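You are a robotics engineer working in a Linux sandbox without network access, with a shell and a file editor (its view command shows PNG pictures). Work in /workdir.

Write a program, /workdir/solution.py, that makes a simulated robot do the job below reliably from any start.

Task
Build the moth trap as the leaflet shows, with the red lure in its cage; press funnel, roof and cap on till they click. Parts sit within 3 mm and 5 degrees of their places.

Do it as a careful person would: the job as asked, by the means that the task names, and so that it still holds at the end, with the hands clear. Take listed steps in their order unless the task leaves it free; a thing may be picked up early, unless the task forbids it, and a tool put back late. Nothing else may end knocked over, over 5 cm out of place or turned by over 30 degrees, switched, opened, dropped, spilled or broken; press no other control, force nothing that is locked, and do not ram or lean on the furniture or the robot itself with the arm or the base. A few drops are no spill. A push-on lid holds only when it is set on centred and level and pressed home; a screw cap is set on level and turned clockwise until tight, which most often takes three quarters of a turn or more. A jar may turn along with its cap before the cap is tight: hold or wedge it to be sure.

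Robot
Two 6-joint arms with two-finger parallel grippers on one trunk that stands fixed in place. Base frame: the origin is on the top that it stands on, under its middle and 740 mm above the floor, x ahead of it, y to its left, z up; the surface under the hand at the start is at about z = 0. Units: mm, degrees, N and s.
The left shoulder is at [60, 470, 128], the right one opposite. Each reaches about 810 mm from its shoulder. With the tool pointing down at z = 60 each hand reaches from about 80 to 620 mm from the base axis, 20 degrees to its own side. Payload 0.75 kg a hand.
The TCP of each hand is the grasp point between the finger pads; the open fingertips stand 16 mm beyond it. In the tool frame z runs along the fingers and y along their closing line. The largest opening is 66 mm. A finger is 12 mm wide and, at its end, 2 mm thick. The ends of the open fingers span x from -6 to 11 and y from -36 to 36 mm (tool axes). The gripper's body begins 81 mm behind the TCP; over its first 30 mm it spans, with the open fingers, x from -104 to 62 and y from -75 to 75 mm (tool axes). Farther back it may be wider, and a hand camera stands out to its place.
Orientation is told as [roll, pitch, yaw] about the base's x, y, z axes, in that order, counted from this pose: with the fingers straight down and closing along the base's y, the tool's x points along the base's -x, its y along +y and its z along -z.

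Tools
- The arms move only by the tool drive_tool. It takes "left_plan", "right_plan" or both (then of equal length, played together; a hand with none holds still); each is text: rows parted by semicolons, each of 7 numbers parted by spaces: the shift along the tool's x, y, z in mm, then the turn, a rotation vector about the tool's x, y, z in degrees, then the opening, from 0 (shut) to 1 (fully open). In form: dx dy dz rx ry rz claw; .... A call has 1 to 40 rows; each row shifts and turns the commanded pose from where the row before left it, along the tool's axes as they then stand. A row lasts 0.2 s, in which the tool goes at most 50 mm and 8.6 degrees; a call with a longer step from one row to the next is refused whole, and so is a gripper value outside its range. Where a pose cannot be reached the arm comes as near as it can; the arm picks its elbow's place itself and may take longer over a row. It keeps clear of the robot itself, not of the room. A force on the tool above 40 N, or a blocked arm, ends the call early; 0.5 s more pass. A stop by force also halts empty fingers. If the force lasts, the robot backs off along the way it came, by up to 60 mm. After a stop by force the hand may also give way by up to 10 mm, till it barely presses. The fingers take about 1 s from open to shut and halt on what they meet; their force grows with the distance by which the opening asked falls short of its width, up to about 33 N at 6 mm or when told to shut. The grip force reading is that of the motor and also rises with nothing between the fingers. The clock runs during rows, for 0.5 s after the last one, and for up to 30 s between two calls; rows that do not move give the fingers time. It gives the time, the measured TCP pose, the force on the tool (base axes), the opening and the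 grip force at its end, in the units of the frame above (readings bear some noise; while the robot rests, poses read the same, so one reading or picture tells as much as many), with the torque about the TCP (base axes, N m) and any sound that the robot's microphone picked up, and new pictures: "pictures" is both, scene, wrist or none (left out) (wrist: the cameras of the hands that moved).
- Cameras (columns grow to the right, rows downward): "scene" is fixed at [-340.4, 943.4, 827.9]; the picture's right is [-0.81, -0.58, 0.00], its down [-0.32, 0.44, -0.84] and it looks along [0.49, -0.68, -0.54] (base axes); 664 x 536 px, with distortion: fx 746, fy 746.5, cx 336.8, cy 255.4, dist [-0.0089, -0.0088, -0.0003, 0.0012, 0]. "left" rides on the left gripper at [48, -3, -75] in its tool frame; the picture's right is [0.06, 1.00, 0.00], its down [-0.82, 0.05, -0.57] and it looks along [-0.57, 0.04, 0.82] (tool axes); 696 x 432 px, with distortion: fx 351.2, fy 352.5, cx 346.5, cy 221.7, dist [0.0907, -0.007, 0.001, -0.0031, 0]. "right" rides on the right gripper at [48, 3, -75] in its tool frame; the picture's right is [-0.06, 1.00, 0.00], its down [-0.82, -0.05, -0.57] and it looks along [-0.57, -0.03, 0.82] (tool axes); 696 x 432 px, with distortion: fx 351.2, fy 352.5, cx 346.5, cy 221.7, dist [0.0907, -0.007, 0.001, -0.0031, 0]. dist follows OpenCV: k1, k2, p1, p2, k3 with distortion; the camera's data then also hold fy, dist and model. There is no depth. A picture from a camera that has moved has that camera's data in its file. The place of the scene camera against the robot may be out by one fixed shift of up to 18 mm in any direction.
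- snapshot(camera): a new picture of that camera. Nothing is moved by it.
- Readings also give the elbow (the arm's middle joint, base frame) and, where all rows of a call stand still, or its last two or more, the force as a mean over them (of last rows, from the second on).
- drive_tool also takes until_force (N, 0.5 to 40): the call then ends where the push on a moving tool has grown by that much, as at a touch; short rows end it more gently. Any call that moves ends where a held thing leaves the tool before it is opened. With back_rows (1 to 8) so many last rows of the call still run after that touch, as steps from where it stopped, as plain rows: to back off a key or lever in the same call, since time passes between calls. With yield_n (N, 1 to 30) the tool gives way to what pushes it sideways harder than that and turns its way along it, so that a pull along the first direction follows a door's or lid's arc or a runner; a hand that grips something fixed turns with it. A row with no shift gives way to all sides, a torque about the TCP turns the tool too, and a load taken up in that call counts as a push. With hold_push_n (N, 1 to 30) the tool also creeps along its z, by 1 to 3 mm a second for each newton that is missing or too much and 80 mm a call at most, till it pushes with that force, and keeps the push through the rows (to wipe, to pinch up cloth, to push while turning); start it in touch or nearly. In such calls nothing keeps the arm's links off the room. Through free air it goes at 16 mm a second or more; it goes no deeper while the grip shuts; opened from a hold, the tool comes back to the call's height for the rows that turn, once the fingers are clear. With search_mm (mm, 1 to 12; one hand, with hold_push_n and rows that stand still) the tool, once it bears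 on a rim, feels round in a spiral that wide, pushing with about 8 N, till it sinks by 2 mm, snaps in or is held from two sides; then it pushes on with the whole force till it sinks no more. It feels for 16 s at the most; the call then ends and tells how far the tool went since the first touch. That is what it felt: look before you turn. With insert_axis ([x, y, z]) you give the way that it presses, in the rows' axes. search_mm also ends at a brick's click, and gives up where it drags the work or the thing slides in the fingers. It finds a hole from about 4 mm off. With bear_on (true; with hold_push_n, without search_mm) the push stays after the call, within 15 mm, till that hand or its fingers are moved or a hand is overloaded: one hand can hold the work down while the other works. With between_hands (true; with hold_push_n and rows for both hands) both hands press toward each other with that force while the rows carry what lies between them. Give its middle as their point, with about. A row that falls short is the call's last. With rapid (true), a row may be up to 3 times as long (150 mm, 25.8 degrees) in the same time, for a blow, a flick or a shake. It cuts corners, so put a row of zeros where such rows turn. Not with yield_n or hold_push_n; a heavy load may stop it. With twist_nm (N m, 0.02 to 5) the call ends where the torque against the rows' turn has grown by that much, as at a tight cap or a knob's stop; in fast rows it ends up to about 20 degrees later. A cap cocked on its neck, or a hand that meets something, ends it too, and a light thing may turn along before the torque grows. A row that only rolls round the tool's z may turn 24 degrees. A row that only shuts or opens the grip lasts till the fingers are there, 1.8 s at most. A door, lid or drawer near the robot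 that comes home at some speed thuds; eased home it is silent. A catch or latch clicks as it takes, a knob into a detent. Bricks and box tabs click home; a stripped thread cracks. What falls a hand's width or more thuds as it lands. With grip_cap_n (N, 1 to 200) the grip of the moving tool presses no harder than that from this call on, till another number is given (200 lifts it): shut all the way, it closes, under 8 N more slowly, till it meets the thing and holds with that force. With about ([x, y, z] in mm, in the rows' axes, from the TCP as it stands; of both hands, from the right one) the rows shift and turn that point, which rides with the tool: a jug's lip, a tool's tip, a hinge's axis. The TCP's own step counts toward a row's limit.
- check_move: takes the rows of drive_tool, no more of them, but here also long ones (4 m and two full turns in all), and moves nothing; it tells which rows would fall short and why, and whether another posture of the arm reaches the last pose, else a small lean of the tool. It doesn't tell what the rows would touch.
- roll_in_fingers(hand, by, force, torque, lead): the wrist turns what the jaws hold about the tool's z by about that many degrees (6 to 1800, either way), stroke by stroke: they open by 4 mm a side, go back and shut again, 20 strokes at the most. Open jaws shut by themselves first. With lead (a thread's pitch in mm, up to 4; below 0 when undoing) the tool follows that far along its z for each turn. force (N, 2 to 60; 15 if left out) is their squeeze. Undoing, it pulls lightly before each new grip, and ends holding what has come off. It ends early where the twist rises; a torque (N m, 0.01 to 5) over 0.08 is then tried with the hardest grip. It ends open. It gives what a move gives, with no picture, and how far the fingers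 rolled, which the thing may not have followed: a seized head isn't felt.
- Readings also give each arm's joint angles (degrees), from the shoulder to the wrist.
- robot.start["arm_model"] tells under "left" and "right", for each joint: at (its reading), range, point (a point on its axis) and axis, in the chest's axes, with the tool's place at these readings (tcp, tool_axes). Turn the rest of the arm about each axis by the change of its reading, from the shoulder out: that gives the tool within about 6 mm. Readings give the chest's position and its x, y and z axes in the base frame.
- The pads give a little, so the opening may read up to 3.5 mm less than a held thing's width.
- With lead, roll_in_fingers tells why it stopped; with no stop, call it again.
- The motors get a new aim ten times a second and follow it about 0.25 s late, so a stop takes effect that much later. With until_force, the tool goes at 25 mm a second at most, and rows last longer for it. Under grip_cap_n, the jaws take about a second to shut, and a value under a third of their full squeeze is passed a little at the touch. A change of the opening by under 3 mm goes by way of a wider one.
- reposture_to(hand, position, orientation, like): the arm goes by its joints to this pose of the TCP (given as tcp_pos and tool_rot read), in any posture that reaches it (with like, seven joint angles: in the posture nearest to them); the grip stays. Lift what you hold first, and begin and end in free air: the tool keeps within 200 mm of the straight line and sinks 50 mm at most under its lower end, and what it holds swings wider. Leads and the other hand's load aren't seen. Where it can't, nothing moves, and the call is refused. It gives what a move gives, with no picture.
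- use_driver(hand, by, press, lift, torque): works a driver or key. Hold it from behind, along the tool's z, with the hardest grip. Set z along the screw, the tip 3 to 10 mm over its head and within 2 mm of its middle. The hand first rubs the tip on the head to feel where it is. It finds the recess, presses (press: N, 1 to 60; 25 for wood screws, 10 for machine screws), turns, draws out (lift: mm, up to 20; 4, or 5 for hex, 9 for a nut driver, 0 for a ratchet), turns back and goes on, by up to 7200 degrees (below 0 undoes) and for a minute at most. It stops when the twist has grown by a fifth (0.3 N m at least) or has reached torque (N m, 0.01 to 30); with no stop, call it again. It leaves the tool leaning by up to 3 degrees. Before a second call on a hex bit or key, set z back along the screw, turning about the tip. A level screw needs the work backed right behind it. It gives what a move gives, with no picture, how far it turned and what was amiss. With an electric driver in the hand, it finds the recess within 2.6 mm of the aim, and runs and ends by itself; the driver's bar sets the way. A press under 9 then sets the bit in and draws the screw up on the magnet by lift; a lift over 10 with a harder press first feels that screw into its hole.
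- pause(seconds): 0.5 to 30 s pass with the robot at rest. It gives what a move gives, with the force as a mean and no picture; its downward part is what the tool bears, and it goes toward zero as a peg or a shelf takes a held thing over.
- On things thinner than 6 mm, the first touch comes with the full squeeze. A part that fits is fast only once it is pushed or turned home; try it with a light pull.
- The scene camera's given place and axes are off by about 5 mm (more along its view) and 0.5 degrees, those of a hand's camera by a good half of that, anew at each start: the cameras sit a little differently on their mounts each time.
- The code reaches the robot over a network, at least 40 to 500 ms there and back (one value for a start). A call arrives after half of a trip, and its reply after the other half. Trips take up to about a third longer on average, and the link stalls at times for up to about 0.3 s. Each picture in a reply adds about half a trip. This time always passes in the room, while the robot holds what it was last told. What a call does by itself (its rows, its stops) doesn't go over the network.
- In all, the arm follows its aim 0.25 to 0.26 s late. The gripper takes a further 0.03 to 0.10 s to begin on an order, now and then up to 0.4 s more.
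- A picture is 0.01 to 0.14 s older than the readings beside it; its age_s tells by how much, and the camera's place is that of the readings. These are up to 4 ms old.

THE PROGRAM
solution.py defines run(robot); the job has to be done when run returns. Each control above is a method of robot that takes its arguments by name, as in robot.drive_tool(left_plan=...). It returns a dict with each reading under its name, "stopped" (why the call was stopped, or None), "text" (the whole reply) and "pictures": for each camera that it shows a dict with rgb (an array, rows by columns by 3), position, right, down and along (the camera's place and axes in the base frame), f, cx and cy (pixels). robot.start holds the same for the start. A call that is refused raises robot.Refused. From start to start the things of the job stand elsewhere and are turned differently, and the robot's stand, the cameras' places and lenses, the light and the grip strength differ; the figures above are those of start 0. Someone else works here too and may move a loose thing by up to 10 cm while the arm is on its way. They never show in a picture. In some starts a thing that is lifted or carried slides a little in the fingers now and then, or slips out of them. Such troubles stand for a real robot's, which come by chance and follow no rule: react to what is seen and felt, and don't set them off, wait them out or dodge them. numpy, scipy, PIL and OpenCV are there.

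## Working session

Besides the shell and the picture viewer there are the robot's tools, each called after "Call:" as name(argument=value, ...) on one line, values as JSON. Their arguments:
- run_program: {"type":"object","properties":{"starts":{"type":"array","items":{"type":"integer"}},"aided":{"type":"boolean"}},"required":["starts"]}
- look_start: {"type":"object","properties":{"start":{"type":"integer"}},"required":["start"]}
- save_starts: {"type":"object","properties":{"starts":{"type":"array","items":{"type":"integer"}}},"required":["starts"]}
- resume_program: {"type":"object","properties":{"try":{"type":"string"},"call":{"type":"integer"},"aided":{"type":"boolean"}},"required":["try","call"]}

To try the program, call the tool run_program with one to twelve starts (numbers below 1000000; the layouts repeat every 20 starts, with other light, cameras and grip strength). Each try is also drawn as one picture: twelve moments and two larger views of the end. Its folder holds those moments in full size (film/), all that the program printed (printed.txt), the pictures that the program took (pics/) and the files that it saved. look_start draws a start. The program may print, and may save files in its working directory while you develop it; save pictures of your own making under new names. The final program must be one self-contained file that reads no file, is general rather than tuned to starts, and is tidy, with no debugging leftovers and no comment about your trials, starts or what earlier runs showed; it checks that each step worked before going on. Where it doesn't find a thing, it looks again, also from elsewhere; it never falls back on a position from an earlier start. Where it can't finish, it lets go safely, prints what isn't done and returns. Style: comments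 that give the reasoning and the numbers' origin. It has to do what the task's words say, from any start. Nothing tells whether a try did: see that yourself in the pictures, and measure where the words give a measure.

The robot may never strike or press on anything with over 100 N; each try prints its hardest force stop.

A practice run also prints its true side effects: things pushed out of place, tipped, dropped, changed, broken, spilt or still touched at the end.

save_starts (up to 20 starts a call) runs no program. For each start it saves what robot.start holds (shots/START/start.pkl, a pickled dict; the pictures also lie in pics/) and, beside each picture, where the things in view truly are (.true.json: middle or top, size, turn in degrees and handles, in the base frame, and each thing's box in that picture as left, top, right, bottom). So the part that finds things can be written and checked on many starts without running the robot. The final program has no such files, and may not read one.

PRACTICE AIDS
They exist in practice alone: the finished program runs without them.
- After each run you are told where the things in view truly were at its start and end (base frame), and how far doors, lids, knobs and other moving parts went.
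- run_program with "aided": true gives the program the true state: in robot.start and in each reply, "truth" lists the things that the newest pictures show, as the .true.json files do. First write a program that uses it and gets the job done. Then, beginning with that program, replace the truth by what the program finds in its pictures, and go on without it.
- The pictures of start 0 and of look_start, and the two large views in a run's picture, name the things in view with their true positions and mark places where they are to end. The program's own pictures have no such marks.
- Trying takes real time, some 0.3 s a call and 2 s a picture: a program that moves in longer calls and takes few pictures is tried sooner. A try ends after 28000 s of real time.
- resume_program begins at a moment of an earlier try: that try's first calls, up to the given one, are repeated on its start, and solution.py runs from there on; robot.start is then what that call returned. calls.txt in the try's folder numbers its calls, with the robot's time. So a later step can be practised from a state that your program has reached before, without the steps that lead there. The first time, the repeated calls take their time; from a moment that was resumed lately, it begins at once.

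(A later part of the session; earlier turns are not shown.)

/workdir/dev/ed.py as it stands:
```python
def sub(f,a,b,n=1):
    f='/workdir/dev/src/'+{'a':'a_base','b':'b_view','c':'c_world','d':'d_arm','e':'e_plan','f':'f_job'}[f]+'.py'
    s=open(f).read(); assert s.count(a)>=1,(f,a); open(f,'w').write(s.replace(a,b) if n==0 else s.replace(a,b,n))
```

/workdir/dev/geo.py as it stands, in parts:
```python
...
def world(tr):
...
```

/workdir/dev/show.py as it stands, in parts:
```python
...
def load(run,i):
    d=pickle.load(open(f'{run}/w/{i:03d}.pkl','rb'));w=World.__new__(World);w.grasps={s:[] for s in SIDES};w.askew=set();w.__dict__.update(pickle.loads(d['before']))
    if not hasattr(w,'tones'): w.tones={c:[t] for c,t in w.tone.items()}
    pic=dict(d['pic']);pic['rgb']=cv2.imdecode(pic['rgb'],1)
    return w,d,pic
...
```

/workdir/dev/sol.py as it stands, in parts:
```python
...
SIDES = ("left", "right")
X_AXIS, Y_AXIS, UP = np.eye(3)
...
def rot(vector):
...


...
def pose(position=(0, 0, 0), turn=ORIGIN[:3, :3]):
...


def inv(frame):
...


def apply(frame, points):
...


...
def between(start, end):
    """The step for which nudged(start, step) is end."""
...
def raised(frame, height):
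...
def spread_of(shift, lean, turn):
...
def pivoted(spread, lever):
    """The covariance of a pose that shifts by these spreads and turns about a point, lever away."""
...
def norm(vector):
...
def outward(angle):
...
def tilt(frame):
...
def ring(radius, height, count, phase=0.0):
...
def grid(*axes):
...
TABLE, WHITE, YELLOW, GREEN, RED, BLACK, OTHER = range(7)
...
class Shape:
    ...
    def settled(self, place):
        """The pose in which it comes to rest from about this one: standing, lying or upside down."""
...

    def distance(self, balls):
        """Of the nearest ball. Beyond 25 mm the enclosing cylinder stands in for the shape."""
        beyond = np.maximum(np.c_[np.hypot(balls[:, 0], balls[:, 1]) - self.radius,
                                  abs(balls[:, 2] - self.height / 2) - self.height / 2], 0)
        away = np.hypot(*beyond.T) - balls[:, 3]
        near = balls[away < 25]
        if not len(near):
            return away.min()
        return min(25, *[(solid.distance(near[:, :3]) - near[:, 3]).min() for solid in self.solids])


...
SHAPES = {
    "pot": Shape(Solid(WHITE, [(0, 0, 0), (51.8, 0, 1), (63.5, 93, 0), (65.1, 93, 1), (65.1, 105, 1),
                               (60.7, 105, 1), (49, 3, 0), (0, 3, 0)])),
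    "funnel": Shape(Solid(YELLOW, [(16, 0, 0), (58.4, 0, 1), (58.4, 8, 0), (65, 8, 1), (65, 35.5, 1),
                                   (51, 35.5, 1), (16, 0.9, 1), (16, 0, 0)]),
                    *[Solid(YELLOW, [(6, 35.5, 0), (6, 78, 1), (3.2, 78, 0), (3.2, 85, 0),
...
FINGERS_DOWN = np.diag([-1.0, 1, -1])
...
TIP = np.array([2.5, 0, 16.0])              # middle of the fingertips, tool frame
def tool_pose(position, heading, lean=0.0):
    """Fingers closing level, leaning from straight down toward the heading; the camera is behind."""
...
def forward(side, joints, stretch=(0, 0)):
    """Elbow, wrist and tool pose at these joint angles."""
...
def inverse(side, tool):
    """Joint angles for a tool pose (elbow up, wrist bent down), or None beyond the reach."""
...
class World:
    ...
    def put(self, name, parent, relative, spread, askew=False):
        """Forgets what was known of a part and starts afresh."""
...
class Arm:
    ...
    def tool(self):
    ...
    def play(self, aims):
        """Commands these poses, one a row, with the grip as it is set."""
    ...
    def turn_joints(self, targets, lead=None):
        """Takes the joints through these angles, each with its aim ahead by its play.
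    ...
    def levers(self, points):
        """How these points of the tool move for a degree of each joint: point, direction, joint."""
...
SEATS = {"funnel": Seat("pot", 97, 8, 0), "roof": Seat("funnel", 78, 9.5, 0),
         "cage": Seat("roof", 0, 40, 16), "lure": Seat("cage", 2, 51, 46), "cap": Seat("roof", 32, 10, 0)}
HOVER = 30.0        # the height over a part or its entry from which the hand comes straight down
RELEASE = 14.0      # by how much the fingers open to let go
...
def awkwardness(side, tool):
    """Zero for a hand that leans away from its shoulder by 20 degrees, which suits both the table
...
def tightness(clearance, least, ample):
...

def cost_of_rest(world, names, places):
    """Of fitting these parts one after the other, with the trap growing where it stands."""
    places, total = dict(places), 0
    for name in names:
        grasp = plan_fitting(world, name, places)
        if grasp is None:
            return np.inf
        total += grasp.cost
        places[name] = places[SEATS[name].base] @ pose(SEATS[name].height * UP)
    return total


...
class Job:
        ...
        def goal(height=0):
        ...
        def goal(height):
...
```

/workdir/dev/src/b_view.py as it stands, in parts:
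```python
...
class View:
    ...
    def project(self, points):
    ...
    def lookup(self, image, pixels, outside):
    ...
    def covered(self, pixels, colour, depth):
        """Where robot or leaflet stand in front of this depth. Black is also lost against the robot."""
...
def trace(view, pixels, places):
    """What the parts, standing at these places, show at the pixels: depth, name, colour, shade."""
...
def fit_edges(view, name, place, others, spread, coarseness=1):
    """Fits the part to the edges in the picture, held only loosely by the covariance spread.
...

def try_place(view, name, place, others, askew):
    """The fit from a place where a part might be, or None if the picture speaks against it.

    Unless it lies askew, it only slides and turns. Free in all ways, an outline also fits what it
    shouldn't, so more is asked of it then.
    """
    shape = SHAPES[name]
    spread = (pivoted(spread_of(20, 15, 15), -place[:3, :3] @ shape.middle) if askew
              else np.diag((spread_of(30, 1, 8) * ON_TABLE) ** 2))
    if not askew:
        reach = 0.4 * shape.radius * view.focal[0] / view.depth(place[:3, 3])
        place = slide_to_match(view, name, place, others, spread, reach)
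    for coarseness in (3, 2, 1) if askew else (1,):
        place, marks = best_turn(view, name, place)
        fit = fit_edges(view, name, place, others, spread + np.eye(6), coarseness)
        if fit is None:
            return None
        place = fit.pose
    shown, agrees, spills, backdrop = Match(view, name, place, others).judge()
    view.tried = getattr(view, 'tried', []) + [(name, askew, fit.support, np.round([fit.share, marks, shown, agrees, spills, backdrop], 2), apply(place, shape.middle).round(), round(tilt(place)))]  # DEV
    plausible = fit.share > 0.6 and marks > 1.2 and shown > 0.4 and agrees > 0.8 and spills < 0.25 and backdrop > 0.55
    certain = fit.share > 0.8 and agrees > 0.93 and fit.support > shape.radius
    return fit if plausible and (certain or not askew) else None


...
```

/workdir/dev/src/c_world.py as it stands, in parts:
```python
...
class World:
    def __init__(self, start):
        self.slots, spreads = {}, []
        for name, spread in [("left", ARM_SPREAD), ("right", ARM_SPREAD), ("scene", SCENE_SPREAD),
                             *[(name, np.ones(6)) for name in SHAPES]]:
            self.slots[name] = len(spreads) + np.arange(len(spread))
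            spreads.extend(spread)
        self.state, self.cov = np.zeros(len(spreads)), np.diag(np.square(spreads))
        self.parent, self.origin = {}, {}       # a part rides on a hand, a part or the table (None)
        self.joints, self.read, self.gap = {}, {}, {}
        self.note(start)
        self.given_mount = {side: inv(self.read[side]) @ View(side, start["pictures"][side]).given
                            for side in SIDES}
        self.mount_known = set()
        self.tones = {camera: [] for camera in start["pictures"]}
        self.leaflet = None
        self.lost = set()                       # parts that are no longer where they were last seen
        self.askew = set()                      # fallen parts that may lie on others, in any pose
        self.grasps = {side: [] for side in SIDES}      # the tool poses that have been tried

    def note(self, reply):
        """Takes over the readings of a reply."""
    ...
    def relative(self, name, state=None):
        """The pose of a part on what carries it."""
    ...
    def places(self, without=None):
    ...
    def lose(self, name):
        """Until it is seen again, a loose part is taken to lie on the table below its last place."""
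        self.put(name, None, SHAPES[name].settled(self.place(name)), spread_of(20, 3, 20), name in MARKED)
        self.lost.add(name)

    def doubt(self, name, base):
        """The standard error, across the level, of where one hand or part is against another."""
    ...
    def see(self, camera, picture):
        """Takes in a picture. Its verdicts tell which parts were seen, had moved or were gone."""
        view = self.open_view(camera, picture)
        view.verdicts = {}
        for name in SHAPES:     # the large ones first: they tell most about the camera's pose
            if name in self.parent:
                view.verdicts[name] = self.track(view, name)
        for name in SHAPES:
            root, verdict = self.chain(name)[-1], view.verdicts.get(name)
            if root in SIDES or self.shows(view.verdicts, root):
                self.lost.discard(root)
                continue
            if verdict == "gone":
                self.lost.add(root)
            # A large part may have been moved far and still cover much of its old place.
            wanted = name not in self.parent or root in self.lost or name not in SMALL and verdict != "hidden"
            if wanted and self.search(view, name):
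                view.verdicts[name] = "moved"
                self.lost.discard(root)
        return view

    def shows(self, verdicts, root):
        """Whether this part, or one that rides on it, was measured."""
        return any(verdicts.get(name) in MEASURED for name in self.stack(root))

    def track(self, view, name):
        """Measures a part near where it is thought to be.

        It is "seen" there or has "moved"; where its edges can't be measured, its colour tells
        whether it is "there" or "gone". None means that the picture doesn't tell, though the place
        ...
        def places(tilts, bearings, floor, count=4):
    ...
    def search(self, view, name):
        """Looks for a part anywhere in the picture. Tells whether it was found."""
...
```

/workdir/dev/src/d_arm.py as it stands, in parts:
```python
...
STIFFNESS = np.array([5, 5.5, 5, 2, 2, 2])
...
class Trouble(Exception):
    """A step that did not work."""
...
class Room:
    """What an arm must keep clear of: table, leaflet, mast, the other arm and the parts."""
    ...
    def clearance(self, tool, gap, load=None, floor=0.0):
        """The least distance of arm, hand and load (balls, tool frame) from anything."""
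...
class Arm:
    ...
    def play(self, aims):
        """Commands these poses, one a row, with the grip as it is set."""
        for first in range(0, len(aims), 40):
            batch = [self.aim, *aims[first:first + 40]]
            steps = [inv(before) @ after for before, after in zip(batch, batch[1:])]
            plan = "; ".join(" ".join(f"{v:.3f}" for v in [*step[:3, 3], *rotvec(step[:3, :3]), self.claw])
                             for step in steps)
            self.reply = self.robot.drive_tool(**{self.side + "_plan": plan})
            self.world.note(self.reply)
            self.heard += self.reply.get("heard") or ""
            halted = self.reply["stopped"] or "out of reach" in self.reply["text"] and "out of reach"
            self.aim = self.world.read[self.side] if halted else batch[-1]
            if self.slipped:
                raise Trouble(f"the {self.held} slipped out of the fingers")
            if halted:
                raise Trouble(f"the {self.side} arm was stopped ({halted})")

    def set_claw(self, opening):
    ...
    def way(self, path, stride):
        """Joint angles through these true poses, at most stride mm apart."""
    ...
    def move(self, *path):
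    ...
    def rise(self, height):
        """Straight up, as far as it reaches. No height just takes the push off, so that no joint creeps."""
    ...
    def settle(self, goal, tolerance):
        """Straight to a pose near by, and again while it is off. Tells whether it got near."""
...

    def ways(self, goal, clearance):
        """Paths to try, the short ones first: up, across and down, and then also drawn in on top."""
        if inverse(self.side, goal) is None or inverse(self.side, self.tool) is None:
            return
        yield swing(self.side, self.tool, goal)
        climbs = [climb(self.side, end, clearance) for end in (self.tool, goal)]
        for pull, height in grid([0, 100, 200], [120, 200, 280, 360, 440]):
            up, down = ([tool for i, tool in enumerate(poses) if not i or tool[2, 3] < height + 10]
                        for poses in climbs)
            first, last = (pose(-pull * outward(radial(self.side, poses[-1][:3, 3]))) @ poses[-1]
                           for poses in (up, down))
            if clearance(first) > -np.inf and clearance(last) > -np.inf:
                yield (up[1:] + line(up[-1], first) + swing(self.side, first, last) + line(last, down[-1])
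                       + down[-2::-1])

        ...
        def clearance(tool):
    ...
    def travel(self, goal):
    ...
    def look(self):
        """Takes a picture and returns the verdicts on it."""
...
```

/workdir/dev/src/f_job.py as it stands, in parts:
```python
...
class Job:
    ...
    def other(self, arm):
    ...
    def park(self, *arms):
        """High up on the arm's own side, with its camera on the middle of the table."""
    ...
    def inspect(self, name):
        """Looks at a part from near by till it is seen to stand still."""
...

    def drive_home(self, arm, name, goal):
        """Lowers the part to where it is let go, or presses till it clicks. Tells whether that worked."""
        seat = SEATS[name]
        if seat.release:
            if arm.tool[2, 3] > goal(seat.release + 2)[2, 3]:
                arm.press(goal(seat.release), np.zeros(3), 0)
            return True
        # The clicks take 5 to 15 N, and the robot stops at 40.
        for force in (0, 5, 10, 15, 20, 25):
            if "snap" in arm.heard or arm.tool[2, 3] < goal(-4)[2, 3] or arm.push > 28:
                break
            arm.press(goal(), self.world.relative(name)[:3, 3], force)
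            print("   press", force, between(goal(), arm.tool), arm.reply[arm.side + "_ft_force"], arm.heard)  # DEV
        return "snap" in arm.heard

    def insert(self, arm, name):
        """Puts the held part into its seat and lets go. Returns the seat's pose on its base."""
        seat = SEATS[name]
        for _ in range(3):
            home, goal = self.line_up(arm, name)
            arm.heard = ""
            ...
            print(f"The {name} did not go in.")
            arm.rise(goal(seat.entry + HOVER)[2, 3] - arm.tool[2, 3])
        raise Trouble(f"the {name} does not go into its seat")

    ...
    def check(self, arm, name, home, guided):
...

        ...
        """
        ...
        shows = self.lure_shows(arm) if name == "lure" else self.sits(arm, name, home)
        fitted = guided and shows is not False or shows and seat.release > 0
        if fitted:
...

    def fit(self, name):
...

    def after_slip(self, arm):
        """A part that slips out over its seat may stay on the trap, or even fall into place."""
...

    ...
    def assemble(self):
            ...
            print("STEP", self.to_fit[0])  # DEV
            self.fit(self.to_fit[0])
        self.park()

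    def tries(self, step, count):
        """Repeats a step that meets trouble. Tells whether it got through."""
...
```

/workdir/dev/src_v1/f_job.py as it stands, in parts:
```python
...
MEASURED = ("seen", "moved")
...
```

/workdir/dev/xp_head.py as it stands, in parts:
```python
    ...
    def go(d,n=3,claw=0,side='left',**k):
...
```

Call:
resume_program(try="034_start338", call=177, aided=true)

```text
start 338: the program ran to its end; ended at 454 s after 47 calls; force stops 0; side effects: trap cap is still touched; picture: runs/046_start338/film.png
truly, at the start (base frame, mm): trap pot middle [286.0, 30.0, 53.0], turned 7.0 degrees; lure cage middle [96.0, 273.0, 27.0], turned -82.0 degrees; moth lure middle [126.0, 348.0, 11.0], turned 72.0 degrees; trap funnel middle [308.0, 298.0, 44.0], turned -150.0 degrees; trap roof middle [260.0, -232.0, 20.0], turned -40.0 degrees; trap cap middle [227.0, 158.0, 13.0], turned 31.0 degrees; trap leaflet middle [553.0, 322.0, 133.0], turned -91.0 degrees
truly, at the end (base frame, mm): trap pot middle [289.0, 30.0, 53.0], turned 3.0 degrees; lure cage middle [290.0, 30.0, 202.0], turned 3.0 degrees; trap funnel middle [290.0, 30.0, 141.0], turned -169.0 degrees; trap roof middle [290.0, 30.0, 195.0], turned 11.0 degrees; trap cap middle [295.0, 32.0, 233.0], turned 39.0 degrees; trap leaflet middle [553.0, 322.0, 133.0], turned -91.0 degrees
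[-0.4 -0.1 -1.5] [283.9, 23.8, 231.5] [-0.8, 2.5, 12.2] 40.4 snap 
[ 0.8  0.5 -1.5] [282.8, 23.0, 224.7] [-0.5, -4.5, 32.7] 39.9  
[-0.01, 0.01, 0.07] [5.7, -43.8, -70.2]
    [('pot', [287.0, 26.0, 52.0]), ('funnel', [287.0, 26.0, 141.0]), ('roof', [287.0, 26.0, 195.0]), ('cap', [287.0, 26.0, 220.0])]
[0, -9.81, 57.7] [286.8, 24.2, 230.6] [-2.7, 3.0, -1.9] 39.9 pop, pop 
    [('pot', [286.0, 28.0, 53.0]), ('funnel', [287.0, 28.0, 141.0]), ('roof', [287.0, 28.0, 195.0]), ('cap', [288.0, 27.0, 226.0])]
[0, 0, -4] [287.8, 22.9, 231.9] [-1.0, 1.6, 0.6] 39.9  
[-1.   2.  -2.5] [287.7, 23.2, 229.0] [0.5, -0.4, 1.3] 39.9  
[-0.9  1.7 -2.5] [287.8, 23.3, 226.4] [0.7, -2.4, 4.2] 39.9  
[-1.   1.6 -2.5] [286.2, 23.8, 226.1] [0.6, -2.8, 6.6] 39.9  
[ 0.6  1.1 -2.5] [286.0, 24.2, 226.0] [0.0, -2.0, 7.3] 39.9  
[ 0.8  0.7 -2.5] [286.1, 24.4, 225.8] [1.7, -3.1, 9.1] 39.9  
[ 0.7  0.5 -2.5] [286.0, 24.6, 225.7] [0.4, -4.6, 9.5] 39.9  
[ 0.8  0.3 -2.5] [286.0, 24.4, 225.5] [-0.8, -1.8, 11.5] 39.9  
[ 0.8  0.5 -2.5] [285.3, 24.4, 224.8] [-0.7, -2.7, 12.4] 39.9 snap 
[ 1.5  0.5 -2.5] [285.4, 24.2, 224.7] [-2.3, -0.1, 13.3] 39.9  
[ 1.4  0.7 -2.5] [285.4, 24.3, 224.6] [-1.1, -2.8, 14.3] 39.8  
[ 1.4  0.6 -2.5] [285.7, 24.0, 224.5] [-2.2, -1.2, 16.4] 39.8  
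[ 1.1  0.9 -2.5] [286.1, 23.9, 224.5] [-3.1, -1.5, 19.4] 39.8  
[0, -3, 12] [287.2, 24.6, 224.7] [-2.8, 1.1, 9.4] 40.0  
[0, -2, 12] [289.1, 26.7, 225.0] [-3.0, 1.4, 1.1] 39.7  
[0, 0, 20] [293.8, 29.0, 238.0] [-0.5, 3.1, -0.6] 39.7 pop 
    [('pot', [289.0, 30.0, 53.0]), ('cage', [290.0, 30.0, 202.0]), ('funnel', [290.0, 30.0, 141.0]), ('roof', [290.0, 30.0, 195.0]), ('cap', [295.0, 32.0, 233.0])]
```

```bash
cd /workdir; for s in 312 318 329 331 335 368 375 376; do echo == $s; sed -n '/STEP cap/,$p' runs/034_start$s/log.txt | grep "plan\|dip\|press" | cut -c1-110; done
```

```text
== 312
   plan cap (0.1, 'left', 20, 0, 66.0)
   dip 5.5 6.9 [ 1.8 -0.7] -0.1 
   press 0 [-0.5 -0.   1.5 -0.1 -0.3 -0. ] [2.4, 0.0, 3.6] 
   press 5 [-0.1  0.1  0.9  0.1 -0.2 -0.1] [-2.5, 0.1, 8.3] 
   press 10 [ 0.1  0.1 -0.1  0.2 -0.  -0.2] [-2.4, -0.5, 10.6] snap
== 318
   plan cap (np.float64(3.0), 'left', 30, 0, 66.0)
   dip 5.5 3.0 [-0.3 -0.6] 2.0 
   dip 7.5 6.1 [ 0.2 -1. ] 0.6 
   press 0 [ 0.   0.3  1.5 -0.3 -0.1 -0.2] [1.9, -3.9, 2.6] 
   press 5 [-0.1  0.2  1.3 -0.1  0.  -0.1] [-2.1, 5.5, 4.9] 
   press 10 [ 0.1  0.1  0.4  0.1 -0.  -0.1] [0.8, 0.9, 14.1] snap
== 329
   plan cap (0.1, 'left', 20, 0, 66.0)
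   dip 5.5 4.1 [-0.3 -1.1] -0.9 
   press 0 [ 0.   0.3  1.   0.  -0.2  0.1] [0.9, -5.2, 2.8] 
   press 5 [ 0.2  0.1  0.6 -0.2 -0.2  0.1] [1.3, -1.0, 11.9] 
   press 10 [ 0.2  0.1  0.7 -0.2 -0.1  0. ] [-0.3, 1.2, 9.9] 
   press 15 [ 0.5  0.2 -0.4 -0.  -0.   0. ] [-0.5, 4.1, 11.9] snap
== 331
   plan cap (np.float64(0.6), 'right', 20, 0, 66.0)
   dip 5.5 7.2 [0.2 1.1] -2.4 
   press 0 [-0.1  0.6  1.   0.  -0.1  0.1] [2.0, 5.2, 4.0] 
   press 5 [-0.3  0.1  1.2  0.3  0.1 -0.1] [0.9, 1.0, 4.4] 
   press 10 [-0.2 -0.   1.   0.1  0.1 -0.1] [-0.4, -2.2, 8.2] 
   press 15 [ 0.3  0.2 -0.3 -0.  -0.1 -0.1] [-0.4, -1.4, 17.0] snap
== 335
   plan cap (0.3, 'left', 20, 0, 66.0)
   dip 5.5 5.4 [ 0.3 -2.6] -0.1 
   press 0 [-0.  -0.6  1.2  0.  -0.3  0.2] [0.8, -4.1, 1.8] 
   press 5 [-0.1  0.2  1.1 -0.4 -0.2  0.2] [0.5, -2.8, 3.8] 
   press 10 [ 0.2 -0.4 -0.   0.2  0.1  0.1] [-1.2, 3.9, 8.7] snap
== 368
   plan cap (5.0, 'right', 40, 0, 66.0)
   dip 5.5 2.1 [0.4 2. ] 2.9 
   dip 7.5 7.3 [0.6 2. ] -0.4 
   press 0 [ 0.1 -0.6  1.5  0.3  0.1  0.2] [0.9, 4.8, 1.7] 
   press 5 [-0.  -0.7  1.1  0.2  0.1  0.2] [-0.1, -1.0, 5.3] 
   press 10 [-0.2 -0.6  0.8 -0.   0.1  0.2] [0.2, -1.7, 8.5] 
   press 15 [-0.3 -0.3 -0.1 -0.1  0.   0.1] [-0.2, 0.0, 16.1] snap
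== 375
   plan cap (0.1, 'left', 20, 0, 66.0)
   dip 5.5 4.1 [ 1.2 -1.2] -0.1 
   press 0 [-0.1 -0.1  1.   0.1 -0.2  0.2] [1.6, -4.1, 1.7] 
   press 5 [ 0.   0.1  0.6 -0.1  0.   0.2] [0.6, -3.2, 6.6] 
   press 10 [ 0.1  0.2  0.4  0.  -0.2 -0.1] [-0.6, -0.4, 10.1] 
   press 15 [ 0.4  0.1 -0.5  0.2 -0.1 -0.1] [0.8, -0.5, 16.3] snap
== 376
   plan cap (0.3, 'right', 20, 0, 66.0)
   plan cap (0.3, 'right', 20, 0, 66.0)
   dip 5.5 3.7 [0.9 2. ] 2.3 
   press 0 [-0.   0.6  1.   0.2  0.  -0. ] [1.6, 3.1, 2.5] 
   press 5 [ 0.1  0.4  0.8  0.4  0.1 -0.2] [0.6, 2.7, 7.7] 
   press 10 [ 0.6  1.3 -0.   0.2 -0.1 -0.2] [-0.9, -5.0, 9.4] snap
```

```bash
cd /workdir/dev; python - <<'EOF'
from ed import sub
# ---- arm: smooth press
sub('d','''    def turn_joints(self, targets, lead=None):
        """Takes the joints through these angles, each with its aim ahead by its play.

        A joint that is not to turn is held by its friction: it is aimed where it stands if its play
        is wide, else it keeps its aim. A further lead, for a push, sets all aims anew.
        Returns by how much the turned joints missed.
        """''','''    def turn_joints(self, targets, anew=False):
        """Takes the joints through these angles, each with its aim ahead by its play.

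        A joint that is not to turn is held by its friction: it is aimed where it stands if its play
        is wide or all aims are set anew, else it keeps its aim.
        Returns by how much the turned joints missed.
        """''')
sub('d','(PLAY > 0.3) | (lead is not None)','(PLAY > 0.3) | anew')
sub('d','forward(self.side, aim if lead is None else aim + lead)[2]','forward(self.side, aim)[2]')
sub('d','12), lead=0)','12), anew=True)')
sub('d','''    def press(self, goal, point, force):
        """Toward the goal, bearing straight down with this much more force at a point of the tool."""
        torques = -force * self.levers(point[None])[0, 2] * np.degrees(1e-3)
        self.turn_joints(self.way([goal], 4), lead=torques / STIFFNESS)
''','''    def creep(self, goal):
        """Slowly to a pose near by, at which the hand may touch something."""
        self.turn_joints(self.way([goal], 4), anew=True)

    def press(self, goal, point, most):
        """To the goal, then bears straight down at a point of the tool till something clicks.

        The cap clicks at about 12 N. From 15 N on, a sideways drift pries the funnel's catch open,
        so the push grows by only 2 N at a time and each step leans against the drift.
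        """
        clicks = self.world.clicks
        self.creep(goal)
        for _ in range(most):
            print("   press", _, between(goal, self.tool), self.reply[self.side + "_ft_force"], self.reply.get("heard") or "")  # DEV
            if self.world.clicks > clicks or self.push > most or self.tool[2, 3] < goal[2, 3] - 5:
                break
            torques = -2 * self.levers(point[None])[0, 2] * np.degrees(1e-3)
            aim = forward(self.side, inverse(self.side, self.aim) + torques / STIFFNESS)[2]
            self.play([pose((goal - self.tool)[:3, 3] * [0.6, 0.6, 0]) @ aim] * 2)
''')
sub('d','''        self.claw, self.reply, self.heard, self.view = 1.0, {}, "", None''','''        self.claw, self.reply, self.view = 1.0, {}, None''')
sub('d','''            self.heard += self.reply.get("heard") or ""
''','')
sub('c','''        self.joints, self.read, self.gap = {}, {}, {}
''','''        self.joints, self.read, self.gap = {}, {}, {}
        self.clicks = self.pops = 0             # how often a catch was heard to take, and to give
''')
sub('c','''        """Takes over the readings of a reply."""
''','''        """Takes over the readings of a reply."""
        heard = reply.get("heard") or ""
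        self.clicks += heard.count("snap")
        self.pops += heard.count("pop")
''')
EOF
grep -n "heard\|\.press(" src/*.py
```

```text
src/c_world.py:46:        self.clicks = self.pops = 0             # how often a catch was heard to take, and to give
src/c_world.py:59:        heard = reply.get("heard") or ""
src/c_world.py:60:        self.clicks += heard.count("snap")
src/c_world.py:61:        self.pops += heard.count("pop")
src/d_arm.py:276:            print("   press", _, between(goal, self.tool), self.reply[self.side + "_ft_force"], self.reply.get("heard") or "")  # DEV
src/f_job.py:127:                    arm.handle, arm.heard = name, ""
src/f_job.py:333:                print("   dip", depth, round(rim - arm.tool[2, 3], 1), between(goal(), arm.tool)[:2], arm.push, arm.heard)  # DEV
src/f_job.py:346:                arm.press(goal(seat.release), np.zeros(3), 0)
src/f_job.py:350:            if "snap" in arm.heard or arm.tool[2, 3] < goal(-4)[2, 3] or arm.push > 28:
src/f_job.py:352:            arm.press(goal(), self.world.relative(name)[:3, 3], force)
src/f_job.py:353:            print("   press", force, between(goal(), arm.tool), arm.reply[arm.side + "_ft_force"], arm.heard)  # DEV
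src/f_job.py:354:        return "snap" in arm.heard
src/f_job.py:361:            arm.heard = ""
src/f_job.py:454:            self.check(arm, name, home, "snap" in arm.heard)
src/f_job.py:469:                arm.press(raised(arm.tool, -8), np.zeros(3), 0)
```

```bash
cd /workdir; python - <<'EOF'
import glob,re,collections
c=collections.Counter();kinds=collections.Counter()
for f in sorted(glob.glob('runs/0[23]*/log.txt')):
    t=open(f).read()
    if 'The trap is built' not in t: continue
    calls=dict((l.split()[0],l.split()[-1]) for l in open(f.replace('log.txt','calls.txt')) if l[0].isdigit())
    L=[l for l in t.split('\n') if re.match(r' *! c',l)]
    c[sum(l.count('snap') for l in L)]+=1
    for l in L:
        for s in ('snap','thud','pop'):
            if s in l: kinds[s,calls.get(re.search(r'c(\d+)',l)[1])]+=1
print(c,kinds)
EOF
cd dev; python - <<'EOF'
from ed import sub
sub('c','''        self.clicks = self.pops = 0             # how often a catch was heard to take, and to give
''','''        self.catches = 0                        # those heard to snap shut, less those heard to pop open
''')
sub('c','''        self.clicks += heard.count("snap")
        self.pops += heard.count("pop")
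''','''        self.catches += heard.count("snap") - heard.count("pop")
''')
sub('d','''        self.claw, self.reply, self.view = 1.0, {}, None''','''        self.claw, self.reply, self.heard, self.view = 1.0, {}, "", None''')
sub('d','''            self.world.note(self.reply)
''','''            self.world.note(self.reply)
            self.heard += self.reply.get("heard") or ""
''')
s=open('src/d_arm.py').read()
i,j=s.index('    def press(self'),s.index('    def ways(self')
s=s[:i]+'''    def press(self, goal, point, most):
        """To the goal, then bears straight down at a point of the tool. Tells whether that clicked.

        The cap clicks at about 12 N. From 15 N on, a sideways drift can pry the funnel's catch open,
        so the push grows by only 2 N at a time and each step leans against the drift.
        """
        self.creep(goal)
        for _ in range(most):
            print("   press", _, between(goal, self.tool), self.reply[self.side + "_ft_force"], self.heard)  # DEV
            if "snap" in self.heard or self.push > most or self.tool[2, 3] < goal[2, 3] - 6:
                break
            torques = -2 * self.levers(point[None])[0, 2] * np.degrees(1e-3)
            aim = forward(self.side, inverse(self.side, self.aim) + torques / STIFFNESS)[2]
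            self.play([pose((goal - self.tool)[:3, 3] * [0.6, 0.6, 0]) @ aim] * 2)
        return "snap" in self.heard

'''+s[j:]
open('src/d_arm.py','w').write(s)

s=open('src/f_job.py').read()
i,j=s.index('    def drive_home(self'),s.index('    def insert(self')
s=s[:i]+'''    def drive_home(self, arm, name, goal):
        """Presses the part till it clicks, or lowers it to where it is let go. Tells whether that worked."""
        if name in CATCHES:
            return arm.press(goal(), self.world.relative(name)[:3, 3], CATCHES[name].force)
        if arm.tool[2, 3] > goal(SEATS[name].release + 2)[2, 3]:
            arm.creep(goal(SEATS[name].release))
        return True

'''+s[j:]
open('src/f_job.py','w').write(s)
sub('f','arm.press(raised(arm.tool, -8), np.zeros(3), 0)','arm.creep(raised(arm.tool, -8))')
sub('f','fitted = guided and shows is not False or shows and seat.release > 0','fitted = guided and shows is not False or shows and name not in CATCHES')
sub('f','''            arm.rise(goal(seat.entry + HOVER)[2, 3] - arm.tool[2, 3])
        raise''','''            arm.rise(HOVER + max(goal(seat.entry)[2, 3] - arm.tool[2, 3], 0))
        raise''')
sub('e','''HOVER = 30.0 ''','''
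# The parts that click, the weakest catch first: the most force to use, twice what it should take or more,
# and a spot (distance from the axis, height) on which fingertips can press the fitted part.
Catch = namedtuple("Catch", "force radius height")
CATCHES = {"funnel": Catch(18, 57, 35.5), "roof": Catch(22, 40, 17.3), "cap": Catch(26, 0, 25.5)}
HOVER = 30.0 ''')
sub('e','''def cost_of_rest(''','''def plan_push(world, name):
    """Side and tool pose with which shut fingers bear on a fitted part, or None.

    They point toward its axis, so leaning they also reach under the roof.
    """
    catch, options = CATCHES[name], []
    for side in SIDES:
        room = Room(world, side, alone=True)
        for heading, lean in grid(range(0, 360, 10), range(0, 61, 10)):
            tool = tool_pose([0, 0, 0], heading, lean)
            spot = apply(world.place(name), catch.height * UP) - catch.radius * outward(heading)
            tool = pose(spot - apply(tool, TIP + 4 * X_AXIS * (lean > 0))) @ tool     # the tips' lower corner
            if awkwardness(side, tool) < 10:
                free = min(room.clearance(at, 0) for at in (raised(tool, 12), backed_off(tool)))
                options.append((awkwardness(side, tool) + tightness(free, 4, 10), side, tool))
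    cost, side, tool = min(options, key=lambda option: option[0], default=(np.inf, None, None))
    return (side, tool) if cost < np.inf else None


def backed_off(tool):
    return raised(tool, 12) @ pose(-50 * UP)


def cost_of_rest(''')
sub('f','''    def after_slip(self''','''    def all_clicked(self):
        return self.world.catches >= sum(name not in self.to_fit for name in CATCHES)

    def mend(self):
        """A pop tells that a catch has opened, but not which. It takes again only under a direct push,
        so the fitted parts are pressed in turn till one clicks."""
        for name in CATCHES:
            if self.all_clicked() or name in self.to_fit:
                continue
            self.inspect("roof" if "roof" not in self.to_fit else "funnel")
            side, tool = plan_push(self.world, name) or (None, None)
            print("   mend", name, side, side and round(tilt(tool @ pose(turn=FINGERS_DOWN))))  # DEV
            if side:
                arm, on_part = self.arms[side], inv(self.world.place(name)) @ tool
                self.park(self.other(arm))
                arm.travel(backed_off(tool))
                arm.look()
                arm.set_claw(0)
                tool, arm.heard = self.world.place(name) @ on_part, ""
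                arm.settle(raised(tool, 12), 2)
                arm.press(tool, TIP, CATCHES[name].force)
                arm.rise(12)
                arm.move(backed_off(tool))
                self.park(arm)
        if not self.all_clicked():
            raise Trouble("a catch has opened and does not take again")

    def after_slip(self''')
sub('f','''            self.fit(self.to_fit[0])
        self.park()
''','''            self.fit(self.to_fit[0])
        self.mend()
        self.park()
''')

# ---- which way up
sub('b','''def try_place(view''','''def wrong_way_up(view, name, place, others):
    """Whether the picture clearly shows a cap or a cage the other way round."""
    shape = SHAPES[name]
    if name == "cage":      # its collar is near one end
        spread = pivoted(spread_of(3, 10, 10), -place[:3, :3] @ shape.middle)
        this, that = (fit_edges(view, name, at, others, spread) for at in (place, shape.reversed(place)))
        return bool(this and that) and that.share > max(this.share + 0.1, 0.7)
    # The cap's outline is the same either way. Its mouth is half as bright as its rim; its top as bright.
    eye = apply(inv(place), view.pose[:3, 3])
    height = shape.height * (eye[2] > shape.height / 2)
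    if abs(eye[2] - height) < 0.35 * norm(eye) or norm(eye) > 0.9 * view.focal[0]:
        return False
    greys = []
    for points in (np.vstack([ring(radius, height, 8) for radius in (4, 8, 12)]), ring(19.1, height, 24)):
        points = apply(place, points)
        pixels, depth = view.project(points), view.depth(points)
        shows = ~view.covered(pixels, WHITE, depth) & (depth < trace(view, pixels, others)[0])
        greys.append(view.lookup(view.image.mean(2), pixels[shows], 0))
    if min(map(len, greys)) < 8:
        return False
    ratio = np.median(greys[0]) / np.median(greys[1])
    return ratio < 0.7 if height else ratio > 0.92


def try_place(view''')
sub('a','''    def distance(self, balls):
        """Of the nearest ball.''','''    def reversed(self, place):
        """The pose with its ends swapped."""
        return place @ pose(self.height * UP, rot(180 * Y_AXIS))

    def distance(self, balls):
        """Of the nearest ball.''')
sub('c','''        self.askew = set() ''','''        self.strayed = set()                    # parts that have been lost at some time
        self.askew = set() ''')
sub('c','''                view.verdicts[name] = "moved"
                self.lost.discard(root)
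        return view
''','''                view.verdicts[name] = "moved"
                self.lost.discard(root)
        for name in ("cage", "cap"):
            if (name in self.strayed and self.parent[name] != "roof" and view.verdicts.get(name) in MEASURED
                    and wrong_way_up(view, name, self.place(name), self.places(name))):
                place, shape = SHAPES[name].reversed(self.relative(name)), SHAPES[name]
                self.put(name, self.parent[name], place if self.free(name) else shape.settled(place),
                         spread_of(3, 5, 5), name in self.askew)
                view.verdicts[name] = "moved"
                print("   REVERSED", name)  # DEV
        return view
''')
sub('c','''            if root in SIDES or self.shows(view.verdicts, root):
                self.lost.discard(root)
                continue
            if verdict == "gone":
                self.lost.add(root)
''','''            if root in SIDES or self.shows(view.verdicts, root):
                self.lost.discard(root)
                continue
            if verdict == "gone":
                self.lost.add(root)
                self.strayed.add(root)
''')
sub('c','''        self.lost.add(name)
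''','''        self.lost.add(name)
        self.strayed.add(name)
''')
s=open('show.py').read()
s=s.replace("w.askew=set();","w.askew=set();w.strayed=set();w.catches=0;")
open('show.py','w').write(s)
EOF
sh build.sh; tail -3 ../runs/034_start338/calls.txt; ls ../runs/034_start338/w | tail -1; tail -8 ../runs/034_start338/log.txt
```

```text
Counter({3: 47}) Counter({('snap', 'drive_tool'): 141, ('thud', 'drive_tool'): 9, ('pop', 'drive_tool'): 1})
182 402.9 s snapshot
183 408.3 s drive_tool
184 413.4 s drive_tool
061.pkl
   press 5 [-0.4  1.   1.2 -0.1 -0.2 -0.3] [0.2, 0.0, 4.5] 
  ! c177 t396 None snap left [283.1, 23.8, 230.9] 40.3
   press 10 [-0.1  0.2 -0.   0.  -0.1 -0.2] [-0.4, 0.7, 9.6] snap
  #61 c182 t403 right roof:s(1,-4,0) cap:s(1,-4,-0)
   seated seen [ 0.5 -0.  -0.3 -0.1 -0.5  1. ]
The trap is built.
  leaflet [557.1 307.3   0. ] -90.0
  end: 62 pictures, 637 s real, 63 s cpu
```

```bash
cd /workdir; ls; ls dev dev/src; wc -l dev/src/*.py; ls runs | tail -30
```

```text
__pycache__
dev
pics
runs
shots
solution.py
start0
dev:
__pycache__
ba.py
ba4.pkl
build.sh
crop.py
dims.py
ed.py
final.sh
fing.py
geo.py
head.txt
lib0.py
mk.sh
mont.py
mv.py
rec.py
replay.py
sh2.py
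sheet.py
show.py
sol.py
src
src_v1
sum.py
t1.py
t10.py
t11.py
t12.py
t13.py
t14.py
t15.py
t16.py
t17.py
t18.py
t19.py
t2.py
t20.py
t21.py
t22.py
t23.py
t24.py
t25.py
t26.py
t27.py
t28.py
t29.py
t3.py
t30.py
t31.py
t32.py
t33.py
t34.py
t35.py
t36.py
t37.py
t38.py
t4.py
t5.py
t6.py
t7.py
t8.py
t9.py
tones.pkl
v
viz.py
x1.py
x2.py
x3.py
x3t.py
x4.py
x5.py
x6.py
xdev.py
xdrop.py
xlib.py
xp_head.py
xp_pop.py
zoom.py

dev/src:
a_base.py
b_view.py
c_world.py
d_arm.py
e_plan.py
f_job.py
   332 dev/src/a_base.py
   493 dev/src/b_view.py
   330 dev/src/c_world.py
   360 dev/src/d_arm.py
   174 dev/src/e_plan.py
   531 dev/src/f_job.py
  2220 total
028_start58
028_start62
033_start62
034_start312
034_start318
034_start329
034_start331
034_start334
034_start335
034_start336
034_start338
034_start368
034_start375
034_start376
034_start377
035_start63
035_start64
036_start1000
036_start1001
037_start63
037_start64
038_start3
039_start3
040_start338
041_start338
042_start3
043_start338
044_start338
045_start338
046_start338
```

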